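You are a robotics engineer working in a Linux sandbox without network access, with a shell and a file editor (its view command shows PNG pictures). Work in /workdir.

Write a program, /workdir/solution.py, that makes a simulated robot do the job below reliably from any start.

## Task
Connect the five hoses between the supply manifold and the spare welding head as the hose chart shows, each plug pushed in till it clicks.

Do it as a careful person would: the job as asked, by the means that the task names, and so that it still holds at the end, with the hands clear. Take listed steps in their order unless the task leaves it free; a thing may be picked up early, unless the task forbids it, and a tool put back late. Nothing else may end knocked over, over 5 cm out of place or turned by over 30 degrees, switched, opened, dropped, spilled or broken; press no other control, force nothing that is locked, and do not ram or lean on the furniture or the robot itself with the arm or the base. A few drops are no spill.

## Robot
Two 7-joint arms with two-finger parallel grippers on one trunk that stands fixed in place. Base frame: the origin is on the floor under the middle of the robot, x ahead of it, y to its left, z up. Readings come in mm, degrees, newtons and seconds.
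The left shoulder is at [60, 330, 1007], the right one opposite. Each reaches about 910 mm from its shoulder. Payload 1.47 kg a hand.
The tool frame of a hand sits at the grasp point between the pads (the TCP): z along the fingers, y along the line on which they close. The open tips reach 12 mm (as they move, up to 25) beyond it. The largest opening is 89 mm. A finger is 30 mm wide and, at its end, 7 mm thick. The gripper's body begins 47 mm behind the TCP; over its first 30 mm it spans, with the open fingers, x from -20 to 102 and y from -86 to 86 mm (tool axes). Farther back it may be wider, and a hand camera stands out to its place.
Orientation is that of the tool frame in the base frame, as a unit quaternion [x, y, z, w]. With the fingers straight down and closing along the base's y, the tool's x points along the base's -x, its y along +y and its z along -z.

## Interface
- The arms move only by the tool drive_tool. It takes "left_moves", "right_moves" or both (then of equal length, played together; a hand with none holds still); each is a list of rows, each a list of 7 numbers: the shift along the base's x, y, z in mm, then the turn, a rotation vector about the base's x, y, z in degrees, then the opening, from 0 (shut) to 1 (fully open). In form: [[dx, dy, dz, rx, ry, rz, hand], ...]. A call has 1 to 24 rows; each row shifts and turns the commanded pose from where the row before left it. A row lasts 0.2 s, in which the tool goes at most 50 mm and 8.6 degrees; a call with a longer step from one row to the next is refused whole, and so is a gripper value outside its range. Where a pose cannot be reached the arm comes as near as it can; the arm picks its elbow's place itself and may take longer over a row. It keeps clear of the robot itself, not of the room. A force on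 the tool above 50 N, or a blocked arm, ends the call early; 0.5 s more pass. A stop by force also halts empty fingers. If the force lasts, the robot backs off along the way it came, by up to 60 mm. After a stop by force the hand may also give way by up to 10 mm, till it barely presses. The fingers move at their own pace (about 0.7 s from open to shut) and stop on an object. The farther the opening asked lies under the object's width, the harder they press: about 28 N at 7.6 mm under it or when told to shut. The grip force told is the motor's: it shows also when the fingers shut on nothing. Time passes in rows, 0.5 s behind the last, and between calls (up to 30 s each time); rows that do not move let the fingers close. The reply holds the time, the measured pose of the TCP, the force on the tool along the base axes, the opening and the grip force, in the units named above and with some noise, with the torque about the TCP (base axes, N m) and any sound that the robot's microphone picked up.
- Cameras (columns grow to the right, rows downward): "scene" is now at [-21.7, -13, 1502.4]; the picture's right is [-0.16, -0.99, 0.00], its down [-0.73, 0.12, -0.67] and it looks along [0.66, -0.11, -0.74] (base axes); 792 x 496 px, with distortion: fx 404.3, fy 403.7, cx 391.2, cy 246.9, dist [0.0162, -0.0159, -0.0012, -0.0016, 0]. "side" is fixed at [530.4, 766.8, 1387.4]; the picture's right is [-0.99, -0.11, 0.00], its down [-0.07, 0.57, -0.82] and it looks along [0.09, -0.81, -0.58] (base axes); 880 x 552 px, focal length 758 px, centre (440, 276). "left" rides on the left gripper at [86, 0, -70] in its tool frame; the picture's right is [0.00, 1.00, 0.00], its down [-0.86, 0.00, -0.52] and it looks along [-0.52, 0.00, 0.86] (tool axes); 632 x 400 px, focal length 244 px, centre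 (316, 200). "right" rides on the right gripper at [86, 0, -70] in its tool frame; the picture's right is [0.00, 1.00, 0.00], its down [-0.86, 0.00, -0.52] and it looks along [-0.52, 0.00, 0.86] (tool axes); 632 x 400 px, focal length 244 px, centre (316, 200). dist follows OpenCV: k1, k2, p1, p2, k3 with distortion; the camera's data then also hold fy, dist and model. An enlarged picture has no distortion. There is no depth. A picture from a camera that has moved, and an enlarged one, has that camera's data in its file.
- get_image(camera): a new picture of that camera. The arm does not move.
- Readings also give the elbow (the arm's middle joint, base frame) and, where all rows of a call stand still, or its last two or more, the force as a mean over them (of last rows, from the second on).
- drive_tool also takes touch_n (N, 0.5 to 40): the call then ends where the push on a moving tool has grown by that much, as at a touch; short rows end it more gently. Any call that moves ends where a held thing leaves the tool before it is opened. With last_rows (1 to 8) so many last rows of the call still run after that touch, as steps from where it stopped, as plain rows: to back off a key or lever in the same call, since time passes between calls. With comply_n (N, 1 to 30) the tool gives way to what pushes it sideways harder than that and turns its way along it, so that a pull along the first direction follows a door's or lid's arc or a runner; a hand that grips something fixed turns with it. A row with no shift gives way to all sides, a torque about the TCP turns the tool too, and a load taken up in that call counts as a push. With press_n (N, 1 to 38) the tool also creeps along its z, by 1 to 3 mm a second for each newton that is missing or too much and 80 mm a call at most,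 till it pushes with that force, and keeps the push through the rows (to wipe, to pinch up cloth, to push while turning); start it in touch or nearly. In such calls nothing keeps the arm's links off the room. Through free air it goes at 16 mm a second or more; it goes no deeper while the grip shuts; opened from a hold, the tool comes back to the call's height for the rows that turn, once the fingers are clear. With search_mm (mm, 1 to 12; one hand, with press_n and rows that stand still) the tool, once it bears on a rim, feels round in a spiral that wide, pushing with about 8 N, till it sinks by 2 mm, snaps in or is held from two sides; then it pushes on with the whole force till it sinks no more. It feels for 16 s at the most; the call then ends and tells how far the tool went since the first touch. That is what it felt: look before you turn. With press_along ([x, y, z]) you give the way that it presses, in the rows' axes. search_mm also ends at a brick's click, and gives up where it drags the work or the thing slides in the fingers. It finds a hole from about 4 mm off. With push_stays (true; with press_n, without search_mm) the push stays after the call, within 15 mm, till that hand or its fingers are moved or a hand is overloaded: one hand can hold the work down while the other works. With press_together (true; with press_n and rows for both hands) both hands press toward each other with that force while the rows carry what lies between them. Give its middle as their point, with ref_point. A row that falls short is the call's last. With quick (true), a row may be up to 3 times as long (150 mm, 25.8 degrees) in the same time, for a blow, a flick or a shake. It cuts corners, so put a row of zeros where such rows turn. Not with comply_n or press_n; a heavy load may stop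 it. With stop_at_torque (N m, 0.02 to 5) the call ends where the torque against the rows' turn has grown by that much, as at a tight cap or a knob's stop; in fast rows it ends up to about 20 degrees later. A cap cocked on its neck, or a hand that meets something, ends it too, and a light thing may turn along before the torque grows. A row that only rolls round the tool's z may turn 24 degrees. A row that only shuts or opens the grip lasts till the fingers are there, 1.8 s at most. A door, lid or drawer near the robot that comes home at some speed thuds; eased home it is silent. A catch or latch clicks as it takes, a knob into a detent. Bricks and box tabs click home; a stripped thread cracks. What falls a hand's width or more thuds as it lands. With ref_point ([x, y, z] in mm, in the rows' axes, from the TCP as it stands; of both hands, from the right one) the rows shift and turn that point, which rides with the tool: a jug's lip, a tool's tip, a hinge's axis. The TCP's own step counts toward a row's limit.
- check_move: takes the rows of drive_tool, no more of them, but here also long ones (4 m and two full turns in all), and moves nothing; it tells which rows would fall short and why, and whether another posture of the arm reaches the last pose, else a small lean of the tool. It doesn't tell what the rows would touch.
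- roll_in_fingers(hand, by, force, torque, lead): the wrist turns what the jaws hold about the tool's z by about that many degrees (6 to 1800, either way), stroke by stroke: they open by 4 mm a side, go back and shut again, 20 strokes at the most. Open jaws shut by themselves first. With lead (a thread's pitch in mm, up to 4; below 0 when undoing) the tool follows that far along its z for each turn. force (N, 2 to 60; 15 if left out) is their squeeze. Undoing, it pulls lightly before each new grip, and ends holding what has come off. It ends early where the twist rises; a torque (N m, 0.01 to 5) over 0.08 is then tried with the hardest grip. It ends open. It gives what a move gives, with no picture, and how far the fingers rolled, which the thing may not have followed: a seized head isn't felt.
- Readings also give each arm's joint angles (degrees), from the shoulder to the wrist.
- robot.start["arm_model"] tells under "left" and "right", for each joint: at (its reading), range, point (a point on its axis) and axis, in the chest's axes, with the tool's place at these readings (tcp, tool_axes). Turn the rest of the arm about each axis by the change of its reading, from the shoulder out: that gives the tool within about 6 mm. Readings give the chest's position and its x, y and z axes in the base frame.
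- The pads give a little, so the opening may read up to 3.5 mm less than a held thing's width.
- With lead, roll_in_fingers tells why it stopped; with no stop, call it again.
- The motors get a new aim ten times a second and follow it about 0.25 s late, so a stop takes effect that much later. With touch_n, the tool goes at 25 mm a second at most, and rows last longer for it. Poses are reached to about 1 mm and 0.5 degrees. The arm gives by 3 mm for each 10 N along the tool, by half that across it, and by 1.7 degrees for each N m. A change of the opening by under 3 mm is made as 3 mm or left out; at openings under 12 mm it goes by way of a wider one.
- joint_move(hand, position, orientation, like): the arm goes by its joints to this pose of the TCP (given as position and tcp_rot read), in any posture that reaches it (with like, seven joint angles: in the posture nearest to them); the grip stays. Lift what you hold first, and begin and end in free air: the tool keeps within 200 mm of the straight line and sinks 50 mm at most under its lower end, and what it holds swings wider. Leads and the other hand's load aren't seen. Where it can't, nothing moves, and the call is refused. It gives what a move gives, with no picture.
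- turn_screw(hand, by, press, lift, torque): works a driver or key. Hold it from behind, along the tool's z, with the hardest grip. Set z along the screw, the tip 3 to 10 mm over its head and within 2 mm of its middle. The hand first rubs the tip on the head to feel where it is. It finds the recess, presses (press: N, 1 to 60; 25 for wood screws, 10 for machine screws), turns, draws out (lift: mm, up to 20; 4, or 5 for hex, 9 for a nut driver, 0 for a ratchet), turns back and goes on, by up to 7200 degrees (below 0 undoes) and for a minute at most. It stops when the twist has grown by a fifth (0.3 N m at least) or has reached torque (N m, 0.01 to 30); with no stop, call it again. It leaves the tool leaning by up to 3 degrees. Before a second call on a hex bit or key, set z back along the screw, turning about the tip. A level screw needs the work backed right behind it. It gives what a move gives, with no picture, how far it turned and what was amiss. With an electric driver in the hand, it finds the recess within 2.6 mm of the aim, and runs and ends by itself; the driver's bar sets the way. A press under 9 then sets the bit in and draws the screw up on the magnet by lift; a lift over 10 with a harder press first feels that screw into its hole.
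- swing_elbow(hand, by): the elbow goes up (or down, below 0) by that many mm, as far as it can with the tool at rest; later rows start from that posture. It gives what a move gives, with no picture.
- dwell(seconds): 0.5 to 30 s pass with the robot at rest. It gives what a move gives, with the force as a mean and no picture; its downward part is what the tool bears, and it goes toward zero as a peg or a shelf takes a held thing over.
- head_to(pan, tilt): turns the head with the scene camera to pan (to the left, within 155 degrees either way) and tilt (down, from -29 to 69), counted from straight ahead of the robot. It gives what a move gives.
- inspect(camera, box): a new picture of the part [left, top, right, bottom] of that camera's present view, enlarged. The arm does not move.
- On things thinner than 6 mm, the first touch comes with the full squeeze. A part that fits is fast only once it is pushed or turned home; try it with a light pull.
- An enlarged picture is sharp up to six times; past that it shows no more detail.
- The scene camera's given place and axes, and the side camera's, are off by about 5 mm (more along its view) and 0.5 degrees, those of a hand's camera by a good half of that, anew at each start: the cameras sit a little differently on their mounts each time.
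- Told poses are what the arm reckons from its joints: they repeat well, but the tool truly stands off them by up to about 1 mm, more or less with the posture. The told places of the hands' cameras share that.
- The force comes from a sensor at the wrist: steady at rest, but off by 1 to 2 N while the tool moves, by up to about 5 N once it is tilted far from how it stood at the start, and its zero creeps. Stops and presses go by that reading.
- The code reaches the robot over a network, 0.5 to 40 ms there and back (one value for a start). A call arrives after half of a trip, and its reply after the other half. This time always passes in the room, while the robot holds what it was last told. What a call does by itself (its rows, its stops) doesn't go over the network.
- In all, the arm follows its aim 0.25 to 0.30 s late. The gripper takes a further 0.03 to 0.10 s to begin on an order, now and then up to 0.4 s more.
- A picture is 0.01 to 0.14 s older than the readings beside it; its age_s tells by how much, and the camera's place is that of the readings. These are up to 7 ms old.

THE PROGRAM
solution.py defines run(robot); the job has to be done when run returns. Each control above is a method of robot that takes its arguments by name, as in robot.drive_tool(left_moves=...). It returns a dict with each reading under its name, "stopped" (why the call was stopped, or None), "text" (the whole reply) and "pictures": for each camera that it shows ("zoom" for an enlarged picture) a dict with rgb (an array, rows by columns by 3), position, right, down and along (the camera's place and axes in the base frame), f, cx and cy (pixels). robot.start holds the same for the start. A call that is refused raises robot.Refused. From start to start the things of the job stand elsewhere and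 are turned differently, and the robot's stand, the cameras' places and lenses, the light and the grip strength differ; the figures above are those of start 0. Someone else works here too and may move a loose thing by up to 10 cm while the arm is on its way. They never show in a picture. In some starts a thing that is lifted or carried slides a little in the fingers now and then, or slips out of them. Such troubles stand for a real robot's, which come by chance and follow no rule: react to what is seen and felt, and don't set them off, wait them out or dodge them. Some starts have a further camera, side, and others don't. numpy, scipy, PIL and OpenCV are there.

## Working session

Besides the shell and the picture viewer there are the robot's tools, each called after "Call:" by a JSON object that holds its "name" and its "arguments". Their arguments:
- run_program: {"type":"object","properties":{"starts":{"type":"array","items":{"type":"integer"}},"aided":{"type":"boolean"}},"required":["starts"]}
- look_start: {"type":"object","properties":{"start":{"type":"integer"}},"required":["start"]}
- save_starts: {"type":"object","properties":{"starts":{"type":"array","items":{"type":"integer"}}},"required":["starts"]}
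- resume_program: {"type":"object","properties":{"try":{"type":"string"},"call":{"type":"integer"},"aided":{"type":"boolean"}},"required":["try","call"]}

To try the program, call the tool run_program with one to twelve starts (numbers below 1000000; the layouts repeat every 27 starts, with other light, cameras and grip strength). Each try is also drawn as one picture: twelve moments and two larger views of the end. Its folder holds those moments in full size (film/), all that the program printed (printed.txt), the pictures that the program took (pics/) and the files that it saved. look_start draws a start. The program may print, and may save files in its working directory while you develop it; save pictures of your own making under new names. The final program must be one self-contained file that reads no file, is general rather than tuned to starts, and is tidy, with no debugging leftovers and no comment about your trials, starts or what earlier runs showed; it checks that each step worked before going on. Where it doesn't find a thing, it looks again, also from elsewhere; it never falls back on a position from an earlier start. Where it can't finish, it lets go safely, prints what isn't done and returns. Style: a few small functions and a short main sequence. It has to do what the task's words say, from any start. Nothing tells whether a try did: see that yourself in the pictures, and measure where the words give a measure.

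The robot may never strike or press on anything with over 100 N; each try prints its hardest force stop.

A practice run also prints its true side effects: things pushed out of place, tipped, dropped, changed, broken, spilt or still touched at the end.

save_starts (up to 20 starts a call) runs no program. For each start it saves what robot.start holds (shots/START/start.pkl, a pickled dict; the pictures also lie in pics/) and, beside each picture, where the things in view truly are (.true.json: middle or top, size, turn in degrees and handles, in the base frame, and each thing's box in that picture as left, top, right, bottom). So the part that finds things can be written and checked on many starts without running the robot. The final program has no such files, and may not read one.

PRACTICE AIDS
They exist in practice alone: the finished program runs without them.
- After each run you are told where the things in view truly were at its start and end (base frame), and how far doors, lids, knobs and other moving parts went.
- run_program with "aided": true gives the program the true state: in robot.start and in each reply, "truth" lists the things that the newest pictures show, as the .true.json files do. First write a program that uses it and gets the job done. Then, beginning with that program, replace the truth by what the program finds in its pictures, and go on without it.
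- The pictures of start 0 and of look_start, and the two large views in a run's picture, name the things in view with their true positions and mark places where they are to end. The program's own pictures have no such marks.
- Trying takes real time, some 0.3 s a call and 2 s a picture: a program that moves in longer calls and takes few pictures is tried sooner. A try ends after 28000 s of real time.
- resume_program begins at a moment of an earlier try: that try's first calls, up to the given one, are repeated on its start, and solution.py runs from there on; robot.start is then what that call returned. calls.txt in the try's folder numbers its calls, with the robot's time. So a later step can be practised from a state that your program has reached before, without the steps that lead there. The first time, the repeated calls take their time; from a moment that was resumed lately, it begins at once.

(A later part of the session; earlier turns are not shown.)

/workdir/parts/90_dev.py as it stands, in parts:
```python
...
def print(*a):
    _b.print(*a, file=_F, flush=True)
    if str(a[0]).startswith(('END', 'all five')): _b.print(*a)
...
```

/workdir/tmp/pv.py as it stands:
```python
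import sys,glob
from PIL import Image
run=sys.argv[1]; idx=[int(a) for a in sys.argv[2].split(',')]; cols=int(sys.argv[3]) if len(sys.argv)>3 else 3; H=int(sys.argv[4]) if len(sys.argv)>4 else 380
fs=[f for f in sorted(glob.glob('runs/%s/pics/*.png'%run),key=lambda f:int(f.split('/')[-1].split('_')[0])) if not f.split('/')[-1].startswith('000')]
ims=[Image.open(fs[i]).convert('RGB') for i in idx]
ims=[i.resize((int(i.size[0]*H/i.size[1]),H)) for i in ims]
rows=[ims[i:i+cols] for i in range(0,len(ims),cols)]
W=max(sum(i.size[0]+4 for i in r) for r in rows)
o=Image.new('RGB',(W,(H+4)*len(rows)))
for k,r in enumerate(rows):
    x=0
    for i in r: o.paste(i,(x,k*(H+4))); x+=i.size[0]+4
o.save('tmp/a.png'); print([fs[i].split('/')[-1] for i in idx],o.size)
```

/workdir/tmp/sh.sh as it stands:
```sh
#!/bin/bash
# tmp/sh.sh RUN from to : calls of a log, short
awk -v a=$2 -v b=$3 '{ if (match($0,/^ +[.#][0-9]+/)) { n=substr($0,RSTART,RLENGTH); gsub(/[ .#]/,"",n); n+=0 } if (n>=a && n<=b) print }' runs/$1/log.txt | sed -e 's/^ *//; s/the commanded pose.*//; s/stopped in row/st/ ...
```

Call:
{"name": "run_program", "arguments": {"starts": [29,33,42,47,51,52,53,58,60,66,72,77], "aided": true}}

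```text
start 29: the program ran to its end; ended at 1606 s after 884 calls; force stops 0; side effects: white hose a on the floor; white hose b on the floor; picture: runs/033_start29/film.png
truly, at the start (base frame, mm): blue hose middle [700.0, 157.0, 744.0]; blue hose plug middle [788.0, 16.0, 747.0], turned 5.0 degrees; blue hose plug middle [742.0, 11.0, 747.0], turned -173.0 degrees; red hose middle [594.0, -140.0, 744.0]; red hose plug middle [595.0, 25.0, 747.0], turned 117.0 degrees; red hose plug middle [641.0, 18.0, 747.0], turned 60.0 degrees; green hose middle [698.0, 242.0, 746.0]; green hose plug middle [688.0, 74.0, 747.0], turned -3.0 degrees; green hose plug middle [649.0, 100.0, 747.0], turned 125.0 degrees; yellow hose middle [675.0, -256.0, 745.0]; yellow hose plug middle [655.0, -93.0, 747.0], turned -1.0 degrees; yellow hose plug middle [692.0, -93.0, 747.0], turned 0.0 degrees; white hose middle [739.0, -340.0, 744.0]; white hose plug middle [608.0, -442.0, 747.0], turned 124.0 degrees; white hose plug middle [585.0, -395.0, 747.0], turned 26.0 degrees
truly, at the end (base frame, mm): blue hose middle [591.0, 109.0, 778.0]; blue hose plug middle [718.0, -64.0, 798.0], turned -91.0 degrees; blue hose plug middle [718.0, 268.0, 798.0], turned 90.0 degrees; red hose middle [585.0, 57.0, 774.0]; red hose plug middle [718.0, -112.0, 798.0], turned -79.0 degrees; red hose plug middle [718.0, 220.0, 798.0], turned -90.0 degrees; green hose middle [626.0, 82.0, 789.0]; green hose plug middle [718.0, -159.0, 798.0], turned 82.0 degrees; green hose plug middle [718.0, 316.0, 798.0], turned 91.0 degrees; yellow hose middle [583.0, -39.0, 782.0]; yellow hose plug middle [718.0, -208.0, 798.0], turned -91.0 degrees; yellow hose plug middle [718.0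, 124.0, 798.0], turned 91.0 degrees; white hose middle [557.0, -362.0, 4.0]; white hose plug middle [393.0, -271.0, 7.0], turned -131.0 degrees; white hose plug middle [593.0, -176.0, 7.0], turned 2.0 degrees
END calls 883 clock 1602.8 real 2266

start 33: the program ran to its end; ended at 1022 s after 394 calls; force stops 0; side effects: none; picture: runs/033_start33/film.png
truly, at the start (base frame, mm): blue hose middle [709.0, 242.0, 744.0]; blue hose plug middle [716.0, 74.0, 747.0], turned -23.0 degrees; blue hose plug middle [673.0, 90.0, 747.0], turned 160.0 degrees; red hose middle [603.0, -122.0, 744.0]; red hose plug middle [552.0, 36.0, 747.0], turned 168.0 degrees; red hose plug middle [597.0, 28.0, 747.0], turned -9.0 degrees; green hose middle [504.0, 268.0, 743.0]; green hose plug middle [560.0, 113.0, 747.0], turned 12.0 degrees; green hose plug middle [515.0, 103.0, 747.0], turned 13.0 degrees; yellow hose middle [535.0, -241.0, 744.0]; yellow hose plug middle [525.0, -76.0, 747.0], turned 161.0 degrees; yellow hose plug middle [571.0, -80.0, 747.0], turned -4.0 degrees; white hose middle [804.0, -371.0, 744.0]; white hose plug middle [671.0, -468.0, 747.0], turned 158.0 degrees; white hose plug middle [649.0, -428.0, 747.0], turned -99.0 degrees
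truly, at the end (base frame, mm): blue hose middle [588.0, 110.0, 774.0]; blue hose plug middle [718.0, -64.0, 798.0], turned -92.0 degrees; blue hose plug middle [718.0, 268.0, 798.0], turned 92.0 degrees; red hose middle [596.0, 53.0, 783.0]; red hose plug middle [718.0, -112.0, 798.0], turned -91.0 degrees; red hose plug middle [718.0, 220.0, 798.0], turned 91.0 degrees; green hose middle [622.0, 76.0, 796.0]; green hose plug middle [718.0, 315.0, 798.0], turned -87.0 degrees; green hose plug middle [718.0, -159.0, 798.0], turned 88.0 degrees; yellow hose middle [584.0, -40.0, 786.0]; yellow hose plug middle [718.0, -208.0, 798.0], turned -53.0 degrees; yellow hose plug middle [717.0, 124.0, 798.0], turned -89.0 degrees; white hose middle [607.0, -40.0, 780.0]; white hose plug middle [718.0, 172.0, 798.0], turned -89.0 degrees; white hose plug middle [718.0, -256.0, 798.0], turned -92.0 degrees
all five hoses are connected
END calls 394 clock 1022.3 real 1626

start 42: the program ran to its end; ended at 1128 s after 438 calls; force stops 0; side effects: none; picture: runs/033_start42/film.png
truly, at the start (base frame, mm): blue hose middle [650.0, 192.0, 744.0]; blue hose plug middle [694.0, 32.0, 747.0], turned 5.0 degrees; blue hose plug middle [647.0, 28.0, 747.0], turned 6.0 degrees; red hose middle [598.0, -118.0, 745.0]; red hose plug middle [532.0, 33.0, 747.0], turned -166.0 degrees; red hose plug middle [576.0, 45.0, 747.0], turned -164.0 degrees; green hose middle [628.0, 389.0, 744.0]; green hose plug middle [556.0, 243.0, 747.0], turned 149.0 degrees; green hose plug middle [541.0, 251.0, 747.0], turned -176.0 degrees; yellow hose middle [596.0, -203.0, 744.0]; yellow hose plug middle [537.0, -50.0, 747.0], turned -175.0 degrees; yellow hose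 plug middle [582.0, -39.0, 747.0], turned 17.0 degrees; white hose middle [761.0, -314.0, 744.0]; white hose plug middle [629.0, -401.0, 747.0], turned -55.0 degrees; white hose plug middle [601.0, -364.0, 747.0], turned 132.0 degrees
truly, at the end (base frame, mm): blue hose middle [583.0, 102.0, 774.0]; blue hose plug middle [718.0, -64.0, 798.0], turned -91.0 degrees; blue hose plug middle [718.0, 268.0, 798.0], turned 90.0 degrees; red hose middle [582.0, 58.0, 777.0]; red hose plug middle [718.0, 220.0, 798.0], turned -89.0 degrees; red hose plug middle [718.0, -112.0, 798.0], turned 89.0 degrees; green hose middle [625.0, 78.0, 794.0]; green hose plug middle [718.0, -159.0, 798.0], turned -94.0 degrees; green hose plug middle [718.0, 316.0, 798.0], turned 92.0 degrees; yellow hose middle [587.0, -36.0, 781.0]; yellow hose plug middle [718.0, -208.0, 798.0], turned -37.0 degrees; yellow hose plug middle [718.0, 124.0, 798.0], turned -90.0 degrees; white hose middle [617.0, -39.0, 795.0]; white hose plug middle [718.0, -256.0, 798.0], turned -101.0 degrees; white hose plug middle [718.0, 172.0, 798.0], turned -90.0 degrees
all five hoses are connected
END calls 438 clock 1127.8 real 1836

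start 47: the program ran to its end; ended at 1274 s after 465 calls; force stops 0; side effects: none; picture: runs/033_start47/film.png
truly, at the start (base frame, mm): blue hose middle [569.0, 306.0, 744.0]; blue hose plug middle [663.0, 170.0, 747.0], turned 25.0 degrees; blue hose plug middle [637.0, 160.0, 747.0], turned 32.0 degrees; red hose middle [594.0, -157.0, 744.0]; red hose plug middle [620.0, 6.0, 747.0], turned -5.0 degrees; red hose plug middle [663.0, -8.0, 747.0], turned 154.0 degrees; green hose middle [504.0, 280.0, 746.0]; green hose plug middle [535.0, 122.0, 747.0], turned -166.0 degrees; green hose plug middle [501.0, 119.0, 749.0], turned 147.0 degrees; yellow hose middle [559.0, -259.0, 748.0]; yellow hose plug middle [527.0, -99.0, 747.0], turned -175.0 degrees; yellow hose plug middle [569.0, -95.0, 747.0], turned -137.0 degrees; white hose middle [697.0, -442.0, 744.0]; white hose plug middle [533.0, -425.0, 747.0], turned 96.0 degrees; white hose plug middle [544.0, -380.0, 747.0], turned -106.0 degrees
truly, at the end (base frame, mm): blue hose middle [583.0, 104.0, 780.0]; blue hose plug middle [718.0, 268.0, 798.0], turned -89.0 degrees; blue hose plug middle [718.0, -64.0, 798.0], turned 90.0 degrees; red hose middle [582.0, 54.0, 772.0]; red hose plug middle [718.0, 220.0, 798.0], turned -89.0 degrees; red hose plug middle [718.0, -112.0, 798.0], turned 90.0 degrees; green hose middle [626.0, 76.0, 787.0]; green hose plug middle [718.0, 315.0, 798.0], turned -88.0 degrees; green hose plug middle [718.0, -159.0, 798.0], turned 88.0 degrees; yellow hose middle [588.0, -39.0, 769.0]; yellow hose plug middle [718.0, -208.0, 798.0], turned 75.0 degrees; yellow hose plug middle [718.0, 124.0, 798.0], turned -90.0 degrees; white hose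 middle [618.0, -43.0, 796.0]; white hose plug middle [718.0, -256.0, 798.0], turned -79.0 degrees; white hose plug middle [718.0, 172.0, 798.0], turned -90.0 degrees
all five hoses are connected
END calls 465 clock 1273.7 real 2185

start 51: the program ran to its end; ended at 1146 s after 436 calls; force stops 0; side effects: none; picture: runs/033_start51/film.png
truly, at the start (base frame, mm): blue hose middle [656.0, 199.0, 744.0]; blue hose plug middle [684.0, 37.0, 747.0], turned -138.0 degrees; blue hose plug middle [638.0, 35.0, 747.0], turned -35.0 degrees; red hose middle [686.0, -184.0, 748.0]; red hose plug middle [650.0, -51.0, 747.0], turned -148.0 degrees; red hose plug middle [641.0, -21.0, 748.0], turned -50.0 degrees; green hose middle [528.0, 259.0, 744.0]; green hose plug middle [568.0, 99.0, 747.0], turned -134.0 degrees; green hose plug middle [523.0, 94.0, 747.0], turned -31.0 degrees; yellow hose middle [579.0, -157.0, 744.0]; yellow hose plug middle [517.0, -4.0, 747.0], turned 141.0 degrees; yellow hose plug middle [561.0, 7.0, 747.0], turned 83.0 degrees; white hose middle [782.0, -462.0, 744.0]; white hose plug middle [617.0, -471.0, 747.0], turned 125.0 degrees; white hose plug middle [621.0, -425.0, 747.0], turned -132.0 degrees
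truly, at the end (base frame, mm): blue hose middle [584.0, 104.0, 775.0]; blue hose plug middle [718.0, -64.0, 798.0], turned -92.0 degrees; blue hose plug middle [718.0, 268.0, 798.0], turned 91.0 degrees; red hose middle [585.0, 52.0, 773.0]; red hose plug middle [718.0, -112.0, 798.0], turned -91.0 degrees; red hose plug middle [718.0, 220.0, 798.0], turned 90.0 degrees; green hose middle [625.0, 79.0, 801.0]; green hose plug middle [718.0, 315.0, 798.0], turned -87.0 degrees; green hose plug middle [718.0, -160.0, 798.0], turned 89.0 degrees; yellow hose middle [584.0, -44.0, 774.0]; yellow hose plug middle [718.0, -208.0, 798.0], turned -90.0 degrees; yellow hose plug middle [718.0, 124.0, 798.0], turned 92.0 degrees; white hose middle [616.0, -44.0, 802.0]; white hose plug middle [718.0, -256.0, 798.0], turned -78.0 degrees; white hose plug middle [718.0, 172.0, 798.0], turned -89.0 degrees
all five hoses are connected
END calls 436 clock 1145.5 real 1951

start 52: the program ran to its end; ended at 1410 s after 549 calls; force stops 0; side effects: none; picture: runs/033_start52/film.png
truly, at the start (base frame, mm): blue hose middle [701.0, 182.0, 744.0]; blue hose plug middle [733.0, 20.0, 747.0], turned -137.0 degrees; blue hose plug middle [687.0, 18.0, 747.0], turned -34.0 degrees; red hose middle [586.0, -213.0, 744.0]; red hose plug middle [650.0, -61.0, 747.0], turned 151.0 degrees; red hose plug middle [663.0, -73.0, 747.0], turned 160.0 degrees; green hose middle [524.0, 265.0, 744.0]; green hose plug middle [578.0, 109.0, 747.0], turned -10.0 degrees; green hose plug middle [533.0, 101.0, 747.0], turned 6.0 degrees; yellow hose middle [529.0, -222.0, 746.0]; yellow hose plug middle [521.0, -57.0, 747.0], turned -3.0 degrees; yellow hose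 plug middle [535.0, -63.0, 747.0], turned 7.0 degrees; white hose middle [698.0, -470.0, 744.0]; white hose plug middle [541.0, -423.0, 747.0], turned 154.0 degrees; white hose plug middle [560.0, -382.0, 747.0], turned 170.0 degrees
truly, at the end (base frame, mm): blue hose middle [581.0, 109.0, 782.0]; blue hose plug middle [717.0, -63.0, 798.0], turned -92.0 degrees; blue hose plug middle [717.0, 268.0, 798.0], turned 89.0 degrees; red hose middle [580.0, 52.0, 783.0]; red hose plug middle [718.0, 220.0, 798.0], turned -89.0 degrees; red hose plug middle [718.0, -112.0, 798.0], turned 89.0 degrees; green hose middle [624.0, 77.0, 801.0]; green hose plug middle [718.0, 316.0, 798.0], turned -88.0 degrees; green hose plug middle [718.0, -160.0, 798.0], turned 90.0 degrees; yellow hose middle [582.0, -36.0, 777.0]; yellow hose plug middle [718.0, -208.0, 798.0], turned -90.0 degrees; yellow hose plug middle [718.0, 124.0, 798.0], turned 91.0 degrees; white hose middle [630.0, -43.0, 803.0]; white hose plug middle [718.0, -256.0, 798.0], turned -89.0 degrees; white hose plug middle [718.0, 172.0, 798.0], turned -89.0 degrees
all five hoses are connected
END calls 549 clock 1410.1 real 2631

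start 53: the program ran to its end; ended at 981 s after 370 calls; force stops 0; side effects: none; picture: runs/033_start53/film.png
truly, at the start (base frame, mm): blue hose middle [609.0, 227.0, 748.0]; blue hose plug middle [704.0, 94.0, 747.0], turned 21.0 degrees; blue hose plug middle [663.0, 73.0, 747.0], turned 27.0 degrees; red hose middle [620.0, -228.0, 745.0]; red hose plug middle [659.0, -70.0, 747.0], turned 75.0 degrees; red hose plug middle [683.0, -81.0, 749.0], turned -135.0 degrees; green hose middle [622.0, 352.0, 744.0]; green hose plug middle [595.0, 189.0, 747.0], turned -102.0 degrees; green hose plug middle [552.0, 203.0, 747.0], turned -175.0 degrees; yellow hose middle [521.0, -65.0, 743.0]; yellow hose plug middle [565.0, 98.0, 747.0], turned -20.0 degrees; yellow hose plug middle [604.0, 72.0, 747.0], turned -20.0 degrees; white hose middle [782.0, -369.0, 744.0]; white hose plug middle [646.0, -463.0, 747.0], turned 157.0 degrees; white hose plug middle [626.0, -421.0, 747.0], turned -101.0 degrees
truly, at the end (base frame, mm): blue hose middle [583.0, 96.0, 769.0]; blue hose plug middle [718.0, -64.0, 798.0], turned -91.0 degrees; blue hose plug middle [718.0, 268.0, 798.0], turned 90.0 degrees; red hose middle [584.0, 52.0, 772.0]; red hose plug middle [718.0, -112.0, 798.0], turned -91.0 degrees; red hose plug middle [718.0, 220.0, 798.0], turned 93.0 degrees; green hose middle [636.0, 79.0, 799.0]; green hose plug middle [718.0, -160.0, 798.0], turned 89.0 degrees; green hose plug middle [718.0, 316.0, 798.0], turned -84.0 degrees; yellow hose middle [588.0, -48.0, 765.0]; yellow hose plug middle [718.0, -208.0, 798.0], turned 90.0 degrees; yellow hose plug middle [718.0, 124.0, 798.0], turned -79.0 degrees; white hose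 middle [621.0, -41.0, 803.0]; white hose plug middle [718.0, -256.0, 797.0], turned -78.0 degrees; white hose plug middle [718.0, 172.0, 798.0], turned -90.0 degrees
all five hoses are connected
END calls 370 clock 980.7 real 1503

start 58: the program ran to its end; ended at 1603 s after 602 calls; force stops 0; side effects: white hose a is still touched; white hose b is still touched; picture: runs/033_start58/film.png
truly, at the start (base frame, mm): blue hose middle [659.0, 76.0, 763.0]; blue hose plug middle [735.0, 35.0, 747.0], turned -27.0 degrees; blue hose plug middle [693.0, 58.0, 750.0], turned -38.0 degrees; red hose middle [695.0, -221.0, 744.0]; red hose plug middle [629.0, -72.0, 747.0], turned -172.0 degrees; red hose plug middle [672.0, -55.0, 747.0], turned 175.0 degrees; green hose middle [665.0, 181.0, 744.0]; green hose plug middle [609.0, 26.0, 747.0], turned 154.0 degrees; green hose plug middle [568.0, 48.0, 747.0], turned -28.0 degrees; yellow hose middle [494.0, -171.0, 739.0]; yellow hose plug middle [539.0, -13.0, 747.0], turned -27.0 degrees; yellow hose plug middle [581.0, -32.0, 747.0], turned -25.0 degrees; white hose middle [739.0, -390.0, 744.0]; white hose plug middle [585.0, -448.0, 747.0], turned 136.0 degrees; white hose plug middle [575.0, -404.0, 747.0], turned -109.0 degrees
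truly, at the end (base frame, mm): blue hose middle [610.0, 106.0, 777.0]; blue hose plug middle [718.0, -64.0, 798.0], turned 89.0 degrees; blue hose plug middle [718.0, 268.0, 798.0], turned -88.0 degrees; red hose middle [583.0, 61.0, 773.0]; red hose plug middle [718.0, -112.0, 798.0], turned -91.0 degrees; red hose plug middle [717.0, 220.0, 798.0], turned 90.0 degrees; green hose middle [629.0, 82.0, 790.0]; green hose plug middle [718.0, -159.0, 798.0], turned -91.0 degrees; green hose plug middle [718.0, 315.0, 798.0], turned 92.0 degrees; yellow hose middle [586.0, -44.0, 764.0]; yellow hose plug middle [718.0, -208.0, 798.0], turned 91.0 degrees; yellow hose plug middle [718.0, 124.0, 798.0], turned -86.0 degrees; white hose middle [594.0, -40.0, 1191.0]; white hose plug middle [629.0, -23.0, 1473.0], turned 42.0 degrees; white hose plug middle [617.0, -70.0, 906.0], turned 46.0 degrees; hose chart middle [934.0, -61.0, 873.0], turned -87.0 degrees
END calls 601 clock 1601.6 real 3152

start 60: the program ran to its end; ended at 1036 s after 395 calls; force stops 0; side effects: none; picture: runs/033_start60/film.png
truly, at the start (base frame, mm): blue hose middle [709.0, 242.0, 744.0]; blue hose plug middle [716.0, 74.0, 747.0], turned -23.0 degrees; blue hose plug middle [673.0, 90.0, 747.0], turned 160.0 degrees; red hose middle [603.0, -122.0, 744.0]; red hose plug middle [552.0, 36.0, 747.0], turned 168.0 degrees; red hose plug middle [597.0, 28.0, 747.0], turned -9.0 degrees; green hose middle [504.0, 268.0, 743.0]; green hose plug middle [560.0, 113.0, 747.0], turned 12.0 degrees; green hose plug middle [515.0, 103.0, 747.0], turned 13.0 degrees; yellow hose middle [535.0, -241.0, 744.0]; yellow hose plug middle [525.0, -76.0, 747.0], turned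 161.0 degrees; yellow hose plug middle [571.0, -80.0, 747.0], turned -4.0 degrees; white hose middle [804.0, -371.0, 744.0]; white hose plug middle [671.0, -468.0, 747.0], turned 158.0 degrees; white hose plug middle [649.0, -428.0, 747.0], turned -99.0 degrees
truly, at the end (base frame, mm): blue hose middle [588.0, 108.0, 776.0]; blue hose plug middle [718.0, -64.0, 798.0], turned -91.0 degrees; blue hose plug middle [718.0, 268.0, 798.0], turned 92.0 degrees; red hose middle [589.0, 61.0, 782.0]; red hose plug middle [718.0, -112.0, 798.0], turned -91.0 degrees; red hose plug middle [718.0, 220.0, 798.0], turned 91.0 degrees; green hose middle [623.0, 76.0, 797.0]; green hose plug middle [718.0, 315.0, 798.0], turned -88.0 degrees; green hose plug middle [718.0, -160.0, 798.0], turned 89.0 degrees; yellow hose middle [583.0, -40.0, 777.0]; yellow hose plug middle [718.0, 124.0, 798.0], turned -84.0 degrees; yellow hose plug middle [718.0, -208.0, 798.0], turned 90.0 degrees; white hose middle [604.0, -42.0, 788.0]; white hose plug middle [718.0, 172.0, 798.0], turned -89.0 degrees; white hose plug middle [718.0, -256.0, 798.0], turned -86.0 degrees
all five hoses are connected
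END calls 395 clock 1035.5 real 1695

start 66: the program ran to its end; ended at 1148 s after 459 calls; force stops 0; side effects: none; picture: runs/033_start66/film.png
truly, at the start (base frame, mm): blue hose middle [706.0, 203.0, 744.0]; blue hose plug middle [705.0, 36.0, 747.0], turned -27.0 degrees; blue hose plug middle [663.0, 55.0, 747.0], turned 156.0 degrees; red hose middle [522.0, -144.0, 744.0]; red hose plug middle [517.0, 21.0, 747.0], turned 34.0 degrees; red hose plug middle [563.0, 16.0, 747.0], turned 136.0 degrees; green hose middle [488.0, 393.0, 735.0]; green hose plug middle [558.0, 246.0, 747.0], turned 20.0 degrees; green hose plug middle [514.0, 231.0, 747.0], turned 19.0 degrees; yellow hose middle [591.0, -282.0, 744.0]; yellow hose plug middle [592.0, -120.0, 747.0], turned 166.0 degrees; yellow hose plug middle [638.0, -122.0, 747.0], turned 140.0 degrees; white hose middle [784.0, -392.0, 744.0]; white hose plug middle [625.0, -435.0, 747.0], turned 146.0 degrees; white hose plug middle [620.0, -389.0, 747.0], turned 103.0 degrees
truly, at the end (base frame, mm): blue hose middle [593.0, 98.0, 774.0]; blue hose plug middle [718.0, -64.0, 798.0], turned 90.0 degrees; blue hose plug middle [718.0, 268.0, 798.0], turned -59.0 degrees; red hose middle [584.0, 60.0, 775.0]; red hose plug middle [718.0, 220.0, 798.0], turned -89.0 degrees; red hose plug middle [718.0, -112.0, 798.0], turned 90.0 degrees; green hose middle [625.0, 79.0, 792.0]; green hose plug middle [718.0, 315.0, 798.0], turned 92.0 degrees; green hose plug middle [718.0, -159.0, 798.0], turned 88.0 degrees; yellow hose middle [587.0, -38.0, 772.0]; yellow hose plug middle [718.0, -208.0, 798.0], turned -56.0 degrees; yellow hose plug middle [718.0, 124.0, 798.0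], turned -90.0 degrees; white hose middle [609.0, -40.0, 782.0]; white hose plug middle [718.0, -256.0, 798.0], turned -89.0 degrees; white hose plug middle [718.0, 172.0, 798.0], turned 91.0 degrees
all five hoses are connected
END calls 459 clock 1148.5 real 1914

start 72: the program ran to its end; ended at 1008 s after 384 calls; force stops 0; side effects: none; picture: runs/033_start72/film.png
truly, at the start (base frame, mm): blue hose middle [618.0, 164.0, 744.0]; blue hose plug middle [727.0, 43.0, 747.0], turned 28.0 degrees; blue hose plug middle [691.0, 14.0, 747.0], turned -51.0 degrees; red hose middle [670.0, -119.0, 744.0]; red hose plug middle [580.0, 19.0, 747.0], turned 136.0 degrees; red hose plug middle [621.0, 38.0, 747.0], turned 114.0 degrees; green hose middle [489.0, 298.0, 736.0]; green hose plug middle [561.0, 151.0, 747.0], turned 19.0 degrees; green hose plug middle [516.0, 136.0, 747.0], turned 20.0 degrees; yellow hose middle [538.0, -259.0, 744.0]; yellow hose plug middle [527.0, -95.0, 747.0], turned 36.0 degrees; yellow hose plug middle [573.0, -98.0, 747.0], turned 139.0 degrees; white hose middle [813.0, -355.0, 744.0]; white hose plug middle [695.0, -469.0, 747.0], turned 166.0 degrees; white hose plug middle [668.0, -432.0, 747.0], turned -91.0 degrees
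truly, at the end (base frame, mm): blue hose middle [586.0, 96.0, 779.0]; blue hose plug middle [718.0, -64.0, 798.0], turned 90.0 degrees; blue hose plug middle [718.0, 268.0, 798.0], turned -84.0 degrees; red hose middle [583.0, 60.0, 781.0]; red hose plug middle [718.0, -112.0, 798.0], turned -88.0 degrees; red hose plug middle [718.0, 220.0, 798.0], turned 92.0 degrees; green hose middle [626.0, 78.0, 794.0]; green hose plug middle [718.0, 316.0, 798.0], turned -89.0 degrees; green hose plug middle [718.0, -160.0, 798.0], turned 89.0 degrees; yellow hose middle [586.0, -38.0, 781.0]; yellow hose plug middle [718.0, -208.0, 798.0], turned -80.0 degrees; yellow hose plug middle [718.0, 124.0, 798.0], turned -90.0 degrees; white hose middle [604.0, -42.0, 788.0]; white hose plug middle [718.0, 172.0, 798.0], turned -89.0 degrees; white hose plug middle [718.0, -256.0, 798.0], turned -76.0 degrees
all five hoses are connected
END calls 384 clock 1007.5 real 1537

start 77: the program ran to its end; ended at 1169 s after 438 calls; force stops 0; side effects: none; picture: runs/033_start77/film.png
truly, at the start (base frame, mm): blue hose middle [624.0, 196.0, 745.0]; blue hose plug middle [690.0, 43.0, 747.0], turned 3.0 degrees; blue hose plug middle [644.0, 36.0, 747.0], turned 7.0 degrees; red hose middle [696.0, -213.0, 747.0]; red hose plug middle [641.0, -74.0, 747.0], turned -154.0 degrees; red hose plug middle [679.0, -48.0, 748.0], turned -176.0 degrees; green hose middle [530.0, 230.0, 743.0]; green hose plug middle [639.0, 106.0, 747.0], turned 32.0 degrees; green hose plug middle [601.0, 81.0, 747.0], turned 33.0 degrees; yellow hose middle [621.0, -264.0, 744.0]; yellow hose plug middle [547.0, -116.0, 747.0], turned 89.0 degrees; yellow hose plug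 middle [591.0, -102.0, 747.0], turned -171.0 degrees; white hose middle [741.0, -414.0, 744.0]; white hose plug middle [586.0, -470.0, 747.0], turned -131.0 degrees; white hose plug middle [576.0, -425.0, 747.0], turned 168.0 degrees
truly, at the end (base frame, mm): blue hose middle [582.0, 97.0, 772.0]; blue hose plug middle [718.0, 268.0, 798.0], turned -89.0 degrees; blue hose plug middle [718.0, -64.0, 798.0], turned 88.0 degrees; red hose middle [583.0, 41.0, 766.0]; red hose plug middle [718.0, -112.0, 798.0], turned -92.0 degrees; red hose plug middle [718.0, 220.0, 798.0], turned -89.0 degrees; green hose middle [625.0, 78.0, 790.0]; green hose plug middle [718.0, 316.0, 798.0], turned -89.0 degrees; green hose plug middle [718.0, -160.0, 798.0], turned 89.0 degrees; yellow hose middle [586.0, -40.0, 781.0]; yellow hose plug middle [718.0, -208.0, 798.0], turned -9.0 degrees; yellow hose plug middle [718.0, 124.0, 798.0], turned -89.0 degrees; white hose middle [618.0, -42.0, 798.0]; white hose plug middle [718.0, -256.0, 798.0], turned -88.0 degrees; white hose plug middle [718.0, 172.0, 798.0], turned -89.0 degrees
all five hoses are connected
END calls 438 clock 1169.2 real 1973
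```

```bash
cd /workdir; python3 tmp/ov2.py 033 | cut -c1-900
```

```text
start29: | #26 t33 red r  >P S + + | #84 t187 blue l HOSE >H + S + | #158 t393 green l HOSE >H !#200left does not see green + S + | #243 t632 yellow r HOSE >H [: thud']] [: thud']] S + + | check | #327 t861 white r  >P !#333right does not see white !! | check | #348 t886 white l  >P !#354left does not see white !! | check | #369 t913 white r  >P !#375right does not see white !! | check | #390 t938 white r  !#392no place to grip white hose where  !! | check | #407 t960 white r  >P !#413right does not see white !! | check | #428 t986 white l  >P !#434left does not see white !! | check | #449 t1014 white r  >P !#455right does not see white !! | check | #470 t1040 white l  >P !#476left does not see white !! | check | #492 t1075 white r  >P !#498right does not see white !! | check | #514 t1106 white l  !#516no place to grip white hose where  !! | check | #531 t1130 white r  >P !#537right does
start33: | #26 t32 blue l HOSE >H !#52right did not arrive  S + + | #100 t242 red l  !#102no place to grip red hose where it !! | #107 t252 red l  !#109no place to grip red hose where it !! | #114 t261 red l  !#116no place to grip red hose where it !! | #121 t270 red r HOSE >H + + | #195 t477 yellow r  >P S + + | #255 t639 green l HOSE >H S + + | #332 t853 white r  >P + + | check all five hoses are connected
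start42: | #26 t34 blue l  >P !#37left did not arrive  !! | #45 t68 blue l HOSE >H + + | #118 t274 red r HOSE >H !#146left did not arrive (out of reach) + + | #210 t506 yellow r  >P S + + | #269 t668 green l HOSE >H !#299green does not hang still + S S + | #369 t928 white r  >P + S S + | check all five hoses are connected
start47: | #26 t33 yellow r  >P + + | #82 t193 red r HOSE >H + S + | #157 t403 green l  !#159no place to grip green hose where  !! | #164 t411 green l  !#166no place to grip green hose where  !! | #171 t419 green l  >H !#189right does not see green !#197right does not see green !#204right does not see green !#212right does not see green !#219right does not see green !#227right does not see green !#234right does not see green !#234hanging green cannot be taken !! | #248 t669 green l HOSE >H + S + | #322 t884 blue l HOSE >H S + S + | #400 t1096 white r  >P S + S + | check all five hoses are connected
start51: | #26 t32 red r HOSE >H S + S + | #102 t250 blue l HOSE >H S + + | #178 t464 yellow r HOSE >H S + + | #256 t678 green l HOSE >H S + - gNon | #340 t902 green r  >P + | #367 t961 white r  >P S + + | check g1.8 all five hoses are connected
start52: | #26 t34 blue l HOSE >H S + + | #102 t246 yellow r HOSE >H + + | #174 t455 red r HOSE >H !#204red does not hang still + + | #270 t703 green l HOSE >H - [: thud']] - gNon gNon | #356 t933 green l  !#358no place to grip green hose where  !! | #363 t941 green l  !#365no place to grip green hose where  !! | #370 t948 green l  >H !#380left did not arrive  !! !#382left did not arrive  [: thud']] | #387 t987 green l HOSE !#389no place to grip green hose where  !! | #394 t995 white r  >P S + + | #452 t1154 green l HOSE >H !#474right does not see green [: thud']] S + S + | check g1.2 all five hoses are connected
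start53: | #26 t34 yellow l  >P S + + | #83 t192 red r HOSE >H S + S + | #158 t408 blue l HOSE >H + S + | #231 t616 green l  >P !#242left did not arrive  !! | #249 t647 green l  >P + + | #306 t806 white r  >P + S + | check all five hoses are connected
start58: | #26 t32 yellow l  >P + S + | #83 t186 red r HOSE >H + + | #160 t402 blue l HOSE >H !#178right does not see blue !#185right does not see blue !#199right did not arrive (out of reach !#208right does not see blue !#216right does not see blue !#229right did not arrive (out of reach !#239right does not see blue !#239hanging blue cannot be taken !! | #252 t658 blue l HOSE >H !#259closed to 0.0 mm  !! | #266 t682 blue l HOSE >H !#278left did not arrive  !#329left did not arrive (out of reach) !! !#363left did not arrive (out of reach) !! S + - gNon | #431 t1135 blue l  REDO [: pop']] !#446right does not see blue + S + | #495 t1305 green l HOSE >H + S + | #571 t1518 white r  >P
start60: | #26 t32 blue l HOSE >H S + S + | #103 t252 red l  !#105no place to grip red hose where it !! | #110 t263 red l  !#112no place to grip red hose where it !! | #117 t274 red l  !#119no place to grip red hose where it !! | #124 t284 red r HOSE >H + S + | #199 t496 yellow l  >P + + | #257 t654 green l HOSE >H + S + | #332 t866 white r  >P S + + | check all five hoses are connected
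start66: | #26 t34 blue l  >P + + | #82 t191 yellow r  >P + + | #139 t350 red r HOSE >H S + S + | #222 t573 green l  >P + + | #279 t731 white r HOSE >H !#283right did not arrive (out of reach !! | #290 t748 white r HOSE >H !#294right did not arrive (out of reach !! | #300 t766 white r HOSE >H !#333white does not hang still !#355closed to 0.0 mm  !#377white does not hang still S + + | check all five hoses are connected
start72: | #26 t33 blue l  >P + + | #83 t192 red r HOSE >H + + | #156 t405 yellow r  >P S + + | #215 t572 green l  !#217no place to grip green hose where  !! | #222 t581 green l  >H [: thud']] + + | #304 t802 white r HOSE >P !#313something lies under right hand !! | #320 t832 white r HOSE >P S + + | check all five hoses are connected
start77: | #26 t33 red r  >P + S S S !#88red does not find its port !! !#92right did not arrive  [: thud']] | #98 t232 red l  REDO [: pop']] S + + | #148 t378 blue l HOSE >H + S + | #228 t594 yellow r  >P S + + | #285 t764 green l HOSE >H S + + | #363 t978 white r  >P S + + | check all five hoses are connected
```

```bash
cd /workdir && tmp/sh.sh 033_start29 240 290; grep -E "inspect scene" runs/033_start29/log.txt | head -12 | cut -c1-40
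```

```text
.240 t629 r n9 d[-14.2 -0.8 88.9] T7 -> [687.9,-160.5,914.7] F[0.1,-0.1,-0.6] gap24.8 
.241 t632 r n12 d[-347.9 -319.5 85.3] -> [339.8,-479.5,1000.4] F[0.1,0.4,0.1] gap88.6 
.242 inspect scene p50 
.243 inspect scene p51 
#243 t632 best_spot -> Spot(8 yellow right->HOSE [ 648. -314.] az90 tilt0 None) hang380 covered ['blue','red','yellow','white']
.244 t636 r n9 d[ 268.7 165.5 -114. ] -> [609,-315,886.7] F[0.3,0.1,-0.4] gap88.6 
.245 get_image right p52 
#245 t636 confirm_spot -> Spot(8.7 yellow right->HOSE [ 650. -276.] az90 tilt0 None) hang380 
.246 t641 r n14 d[ 41. 39. -16.7] -> [649.6,-275.1,869.8] F[0,-0.1,-0.5] gap25.2 
.247 t644 r n3 d[ 0.4 -0.9 -59.8] T7 -> [649.8,-275.6,809.3] F[0.1,0.2,-0.3] gap25.2 
.248 t648 r n24 d[ 0.2 -0.4 -48.7] T4 -> [649.9,-275.5,765.4] F[0,-0.2,0.1] gap25.2 ['st 22 (right hand): TOUCH; 
.249 t649 r n1 d[0. 0. 0.] -> [649.9,-275.5,765.4] F[-0.2,-0.2,0] gap25.2 
.250 t650 r n1 d[0. 0. 0.] -> [650,-275.3,765.5] F[0.3,0.3,0] gap5.8 
.251 t652 r n3 d[ 0. 0. 25.] T7 -> [649.6,-275.6,789.9] F[0.1,0.1,-0.6] gap5.8 
.252 t656 r n9 d[-39.6 0.3 80.1] T7 -> [609.5,-275.6,870.2] F[0.2,0,-1.1] gap5.8 
.253 t666 r n23 d[ 0.5 0. 229.8] T7 -> [609.3,-276.4,1100] F[1.4,-0.8,-1.9] gap5.8 
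.254 t666 l n1 d[-0.6 0.4 0. ] -> [340.8,479.6,999.9] F[-0.2,0.1,-0.1] gap88.9 
#255 t677 SOUND ['heard: thud']
.255 t677 r n24 d[ 0.5 171.9 167.3] T7 -> [610,-103.5,1268.8] F[1.8,-2.1,-1.4] gap5.8 ['heard: thud']
.256 t681 r n9 d[ 0.2 64.5 62.7] T7 -> [609.9,-38.6,1331.2] F[2.1,-2.5,-1] gap5.8 
.257 dwell None [('y',[740,76,1348],67),('y',[656,13,933],5),('w',[393,-271,7],90),('w',[593,-176,7],90)]
.258 t689 l n15 d[ 147.6 -320.8 259.3] -> [488.8,159.2,1259.2] F[-0.1,-0.2,0.5] gap88.9 
.259 inspect left p53 [('y',[740,75,1348],67),('y',[656,12,932],5),('w',[393,-271,7],90),('w',[593,-176,7],90)]
.260 t692 l n7 d[198.2 71.9 -96.9] -> [684.9,230.8,1163.6] F[-0.1,-0.2,0.6] gap88.9 
.261 inspect left p54 [('y',[740,75,1348],67),('y',[655,12,932],5),('w',[393,-271,7],90),('w',[593,-176,7],90)]
#261 t692 fit_sleeve -> Plug([655.5 12. 937.7] yaw76.9 pitch-83.9 0.85) ERR [ 0.6 0.6 -0.2] tilt 5
.262 t695 l n7 d[-158.5 -140.1 -25.2] -> [527.9,91.1,1137.4] F[-0.3,-0.2,0.3] gap88.9 
.263 inspect left p55 [('y',[740,75,1348],67),('y',[655,12,932],5),('w',[393,-271,7],90),('w',[593,-176,7],90)]
.264 t697 l n7 d[146.1 50.9 -49.4] -> [673.6,141.4,1088.4] F[-0.3,-0.4,0.6] gap88.9 
.265 inspect left p56 [('y',[740,75,1348],67),('y',[655,12,932],5),('w',[393,-271,7],90),('w',[593,-176,7],90)]
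#265 t697 fit_sleeve -> Plug([655. 12.5 938.3] yaw59.5 pitch-84.9 0.92) ERR [0.3 0.9 0.3] tilt 5
.266 t698 l n4 d[ -36.9 -36.2 -115.7] -> [636.8,105.3,972.2] F[-0.5,-0.2,0.7] gap45.4 
.267 t702 l n8 d[ 14.5 -75.7 -21.3] T7 -> [652,29.9,950.6] F[-0.4,-0.5,0.6] gap45.4 
.268 t703 l n1 d[0. 0. 0.] -> [651.8,29.7,950.3] F[-0.4,0,0.9] gap13.7 
.269 t713 l n24 d[-29.5 49.6 119.8] T7 -> [622.7,80,1070.9] F[-0.1,0.3,-0.2] gap14 
.269 t713 r n24 d[ 0.1 -43.3 -233.8] T7 -> [610.3,-81.6,1097.8] F[-0.1,-0.5,-0.5] gap5.8 
.270 t717 l n10 d[-12.3 20.7 49.9] T7 -> [610.3,101.6,1120.6] F[0.1,0.4,0] gap13.7 
.270 t717 r n10 d[ 0. -18.1 -97.4] T7 -> [609.7,-99.7,1001.2] F[0.1,-0.3,-1.1] gap5.8 
#271 t718 SOUND ['heard: thud']
.271 t718 r n1 d[0. 0. 0.] -> [609.8,-99.9,1001.3] F[0.1,-0.2,-0.6] gap24.5 ['heard: thud']
.272 t722 r n9 d[-38.5 0.2 81.4] T7 -> [571.3,-99.5,1083] F[0.1,-0.2,-0.7] gap24.5 
.273 t726 r n12 d[-231.3 -380.5 -83. ] -> [340.1,-479.5,999.9] F[0.2,0,-0.5] gap88.9 
.274 t730 joint_move right 
.275 t732 r n1 d[-0.4 -0.2 -0.3] -> [339.6,-479.6,1000.2] F[0,0,-0.5] gap88.9 
.276 t742 l n24 d[ -0.2 -41.1 232.9] T7 -> [610.9,60.7,1352.5] F[0.3,-0.1,-0.1] gap14 
.277 t747 l n12 d[ -0.1 -20.5 116.5] T7 -> [610.4,40.2,1469.6] F[0,-0.1,0.1] gap14 
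.278 dwell None [('y',[572,46,909],5),('y',[628,23,1477],155),('w',[393,-271,7],90),('w',[593,-176,7],90)]
.279 t755 r n15 d[ 90.7 379.8 259. ] -> [430.4,-100.3,1259.2] F[1,0.2,-1.3] gap88.9 
.280 inspect right p57 [('y',[572,46,909],5),('y',[628,23,1477],155),('w',[393,-271,7],90),('w',[593,-176,7],90)]
.281 t757 r n7 d[198.5 -71.7 -96.9] -> [627.5,-169.9,1163.7] F[2,-0.8,-0.9] gap88.9 
.282 inspect right p58 [('y',[572,46,909],5),('y',[627,23,1477],155),('w',[393,-271,7],90),('w',[593,-176,7],90)]
#282 t757 fit_sleeve -> Plug([572.8 48. 914.8] yaw-167.4 pitch-84.8 0.90) ERR [ 0.3 1.9 -0.2] tilt 5
.283 t759 r n7 d[-183.7 139.2 -48.2] -> [445.1,-32.5,1114.5] F[0.6,0.1,-0.6] gap88.9 
.284 inspect right p59 [('y',[572,46,909],5),('y',[627,23,1477],155),('w',[393,-271,7],90),('w',[593,-176,7],90)]
.285 t761 r n7 d[146.2 -49.4 -49.4] -> [590.9,-82.4,1064.5] F[2,-1.9,-1] gap88.9 
.286 inspect right p60 [('y',[572,46,909],5),('y',[627,23,1477],155),('w',[393,-271,7],90),('w',[593,-176,7],90)]
#286 t761 fit_sleeve -> Plug([573. 47.4 914.9] yaw-158.5 pitch-84.3 1.00) ERR [ 0.4 1.2 -0.1] tilt 5
.287 t763 r n4 d[ -31.6 35.8 -116.7] -> [559.6,-46.4,947.9] F[2.9,-2.7,-0.5] gap44.6 
.288 t767 r n8 d[ 11.4 76.2 -20.7] T7 -> [570.8,29.8,926.4] F[2.8,-2.5,-0.6] gap44.6 
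.289 t768 r n1 d[0. 0. 0.] -> [570.8,29.9,926.4] F[2.8,-2.6,-0.5] gap13.7 
.290 t778 l n24 d[ -11.6 40. -232.6] T7 -> [598.7,80.5,1236.9] F[0.2,-0.2,0.3] gap13.7 
.290 t778 r n24 d[ 7.3 -113.7 28.1] T7 -> [578.5,-83.3,955.3] F[1.2,-0.5,-0.6] gap13.7 
      .7 inspect scene p1 
      .8 inspect scene p2 
      .25 inspect scene p9 
      .26 inspect scene p10 
      .83 inspect scene p20 
      .84 inspect scene p21 
      .157 inspect scene p33 
      .158 inspect scene p34 
      .242 inspect scene p50 
      .243 inspect scene p51 
      .316 inspect scene p63 [('w', [393
      .317 inspect scene p64 [('w', [393
```

```bash
cd /workdir && python3 tmp/pv.py 033_start29 51,52 2 520; python3 - <<'E'
from PIL import Image
import glob
def f(run,i):
    fs=[f for f in sorted(glob.glob('runs/%s/pics/*.png'%run),key=lambda f:int(f.split('/')[-1].split('_')[0])) if not f.split('/')[-1].startswith('000')]
    return Image.open(fs[i]).convert('RGB')
a=f('033_start29',51); print(a.size)
b=f('032_start29',57); print(b.size)
o=Image.new('RGB',(a.size[0]+b.size[0],max(a.size[1],b.size[1]))); o.paste(a,(0,0)); o.paste(b,(a.size[0],0)); o.save('tmp/a.png')
E
```

```text
['285_zoom.png', '287_right.png'] (1655, 524)
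(792, 498)
(792, 498)
```

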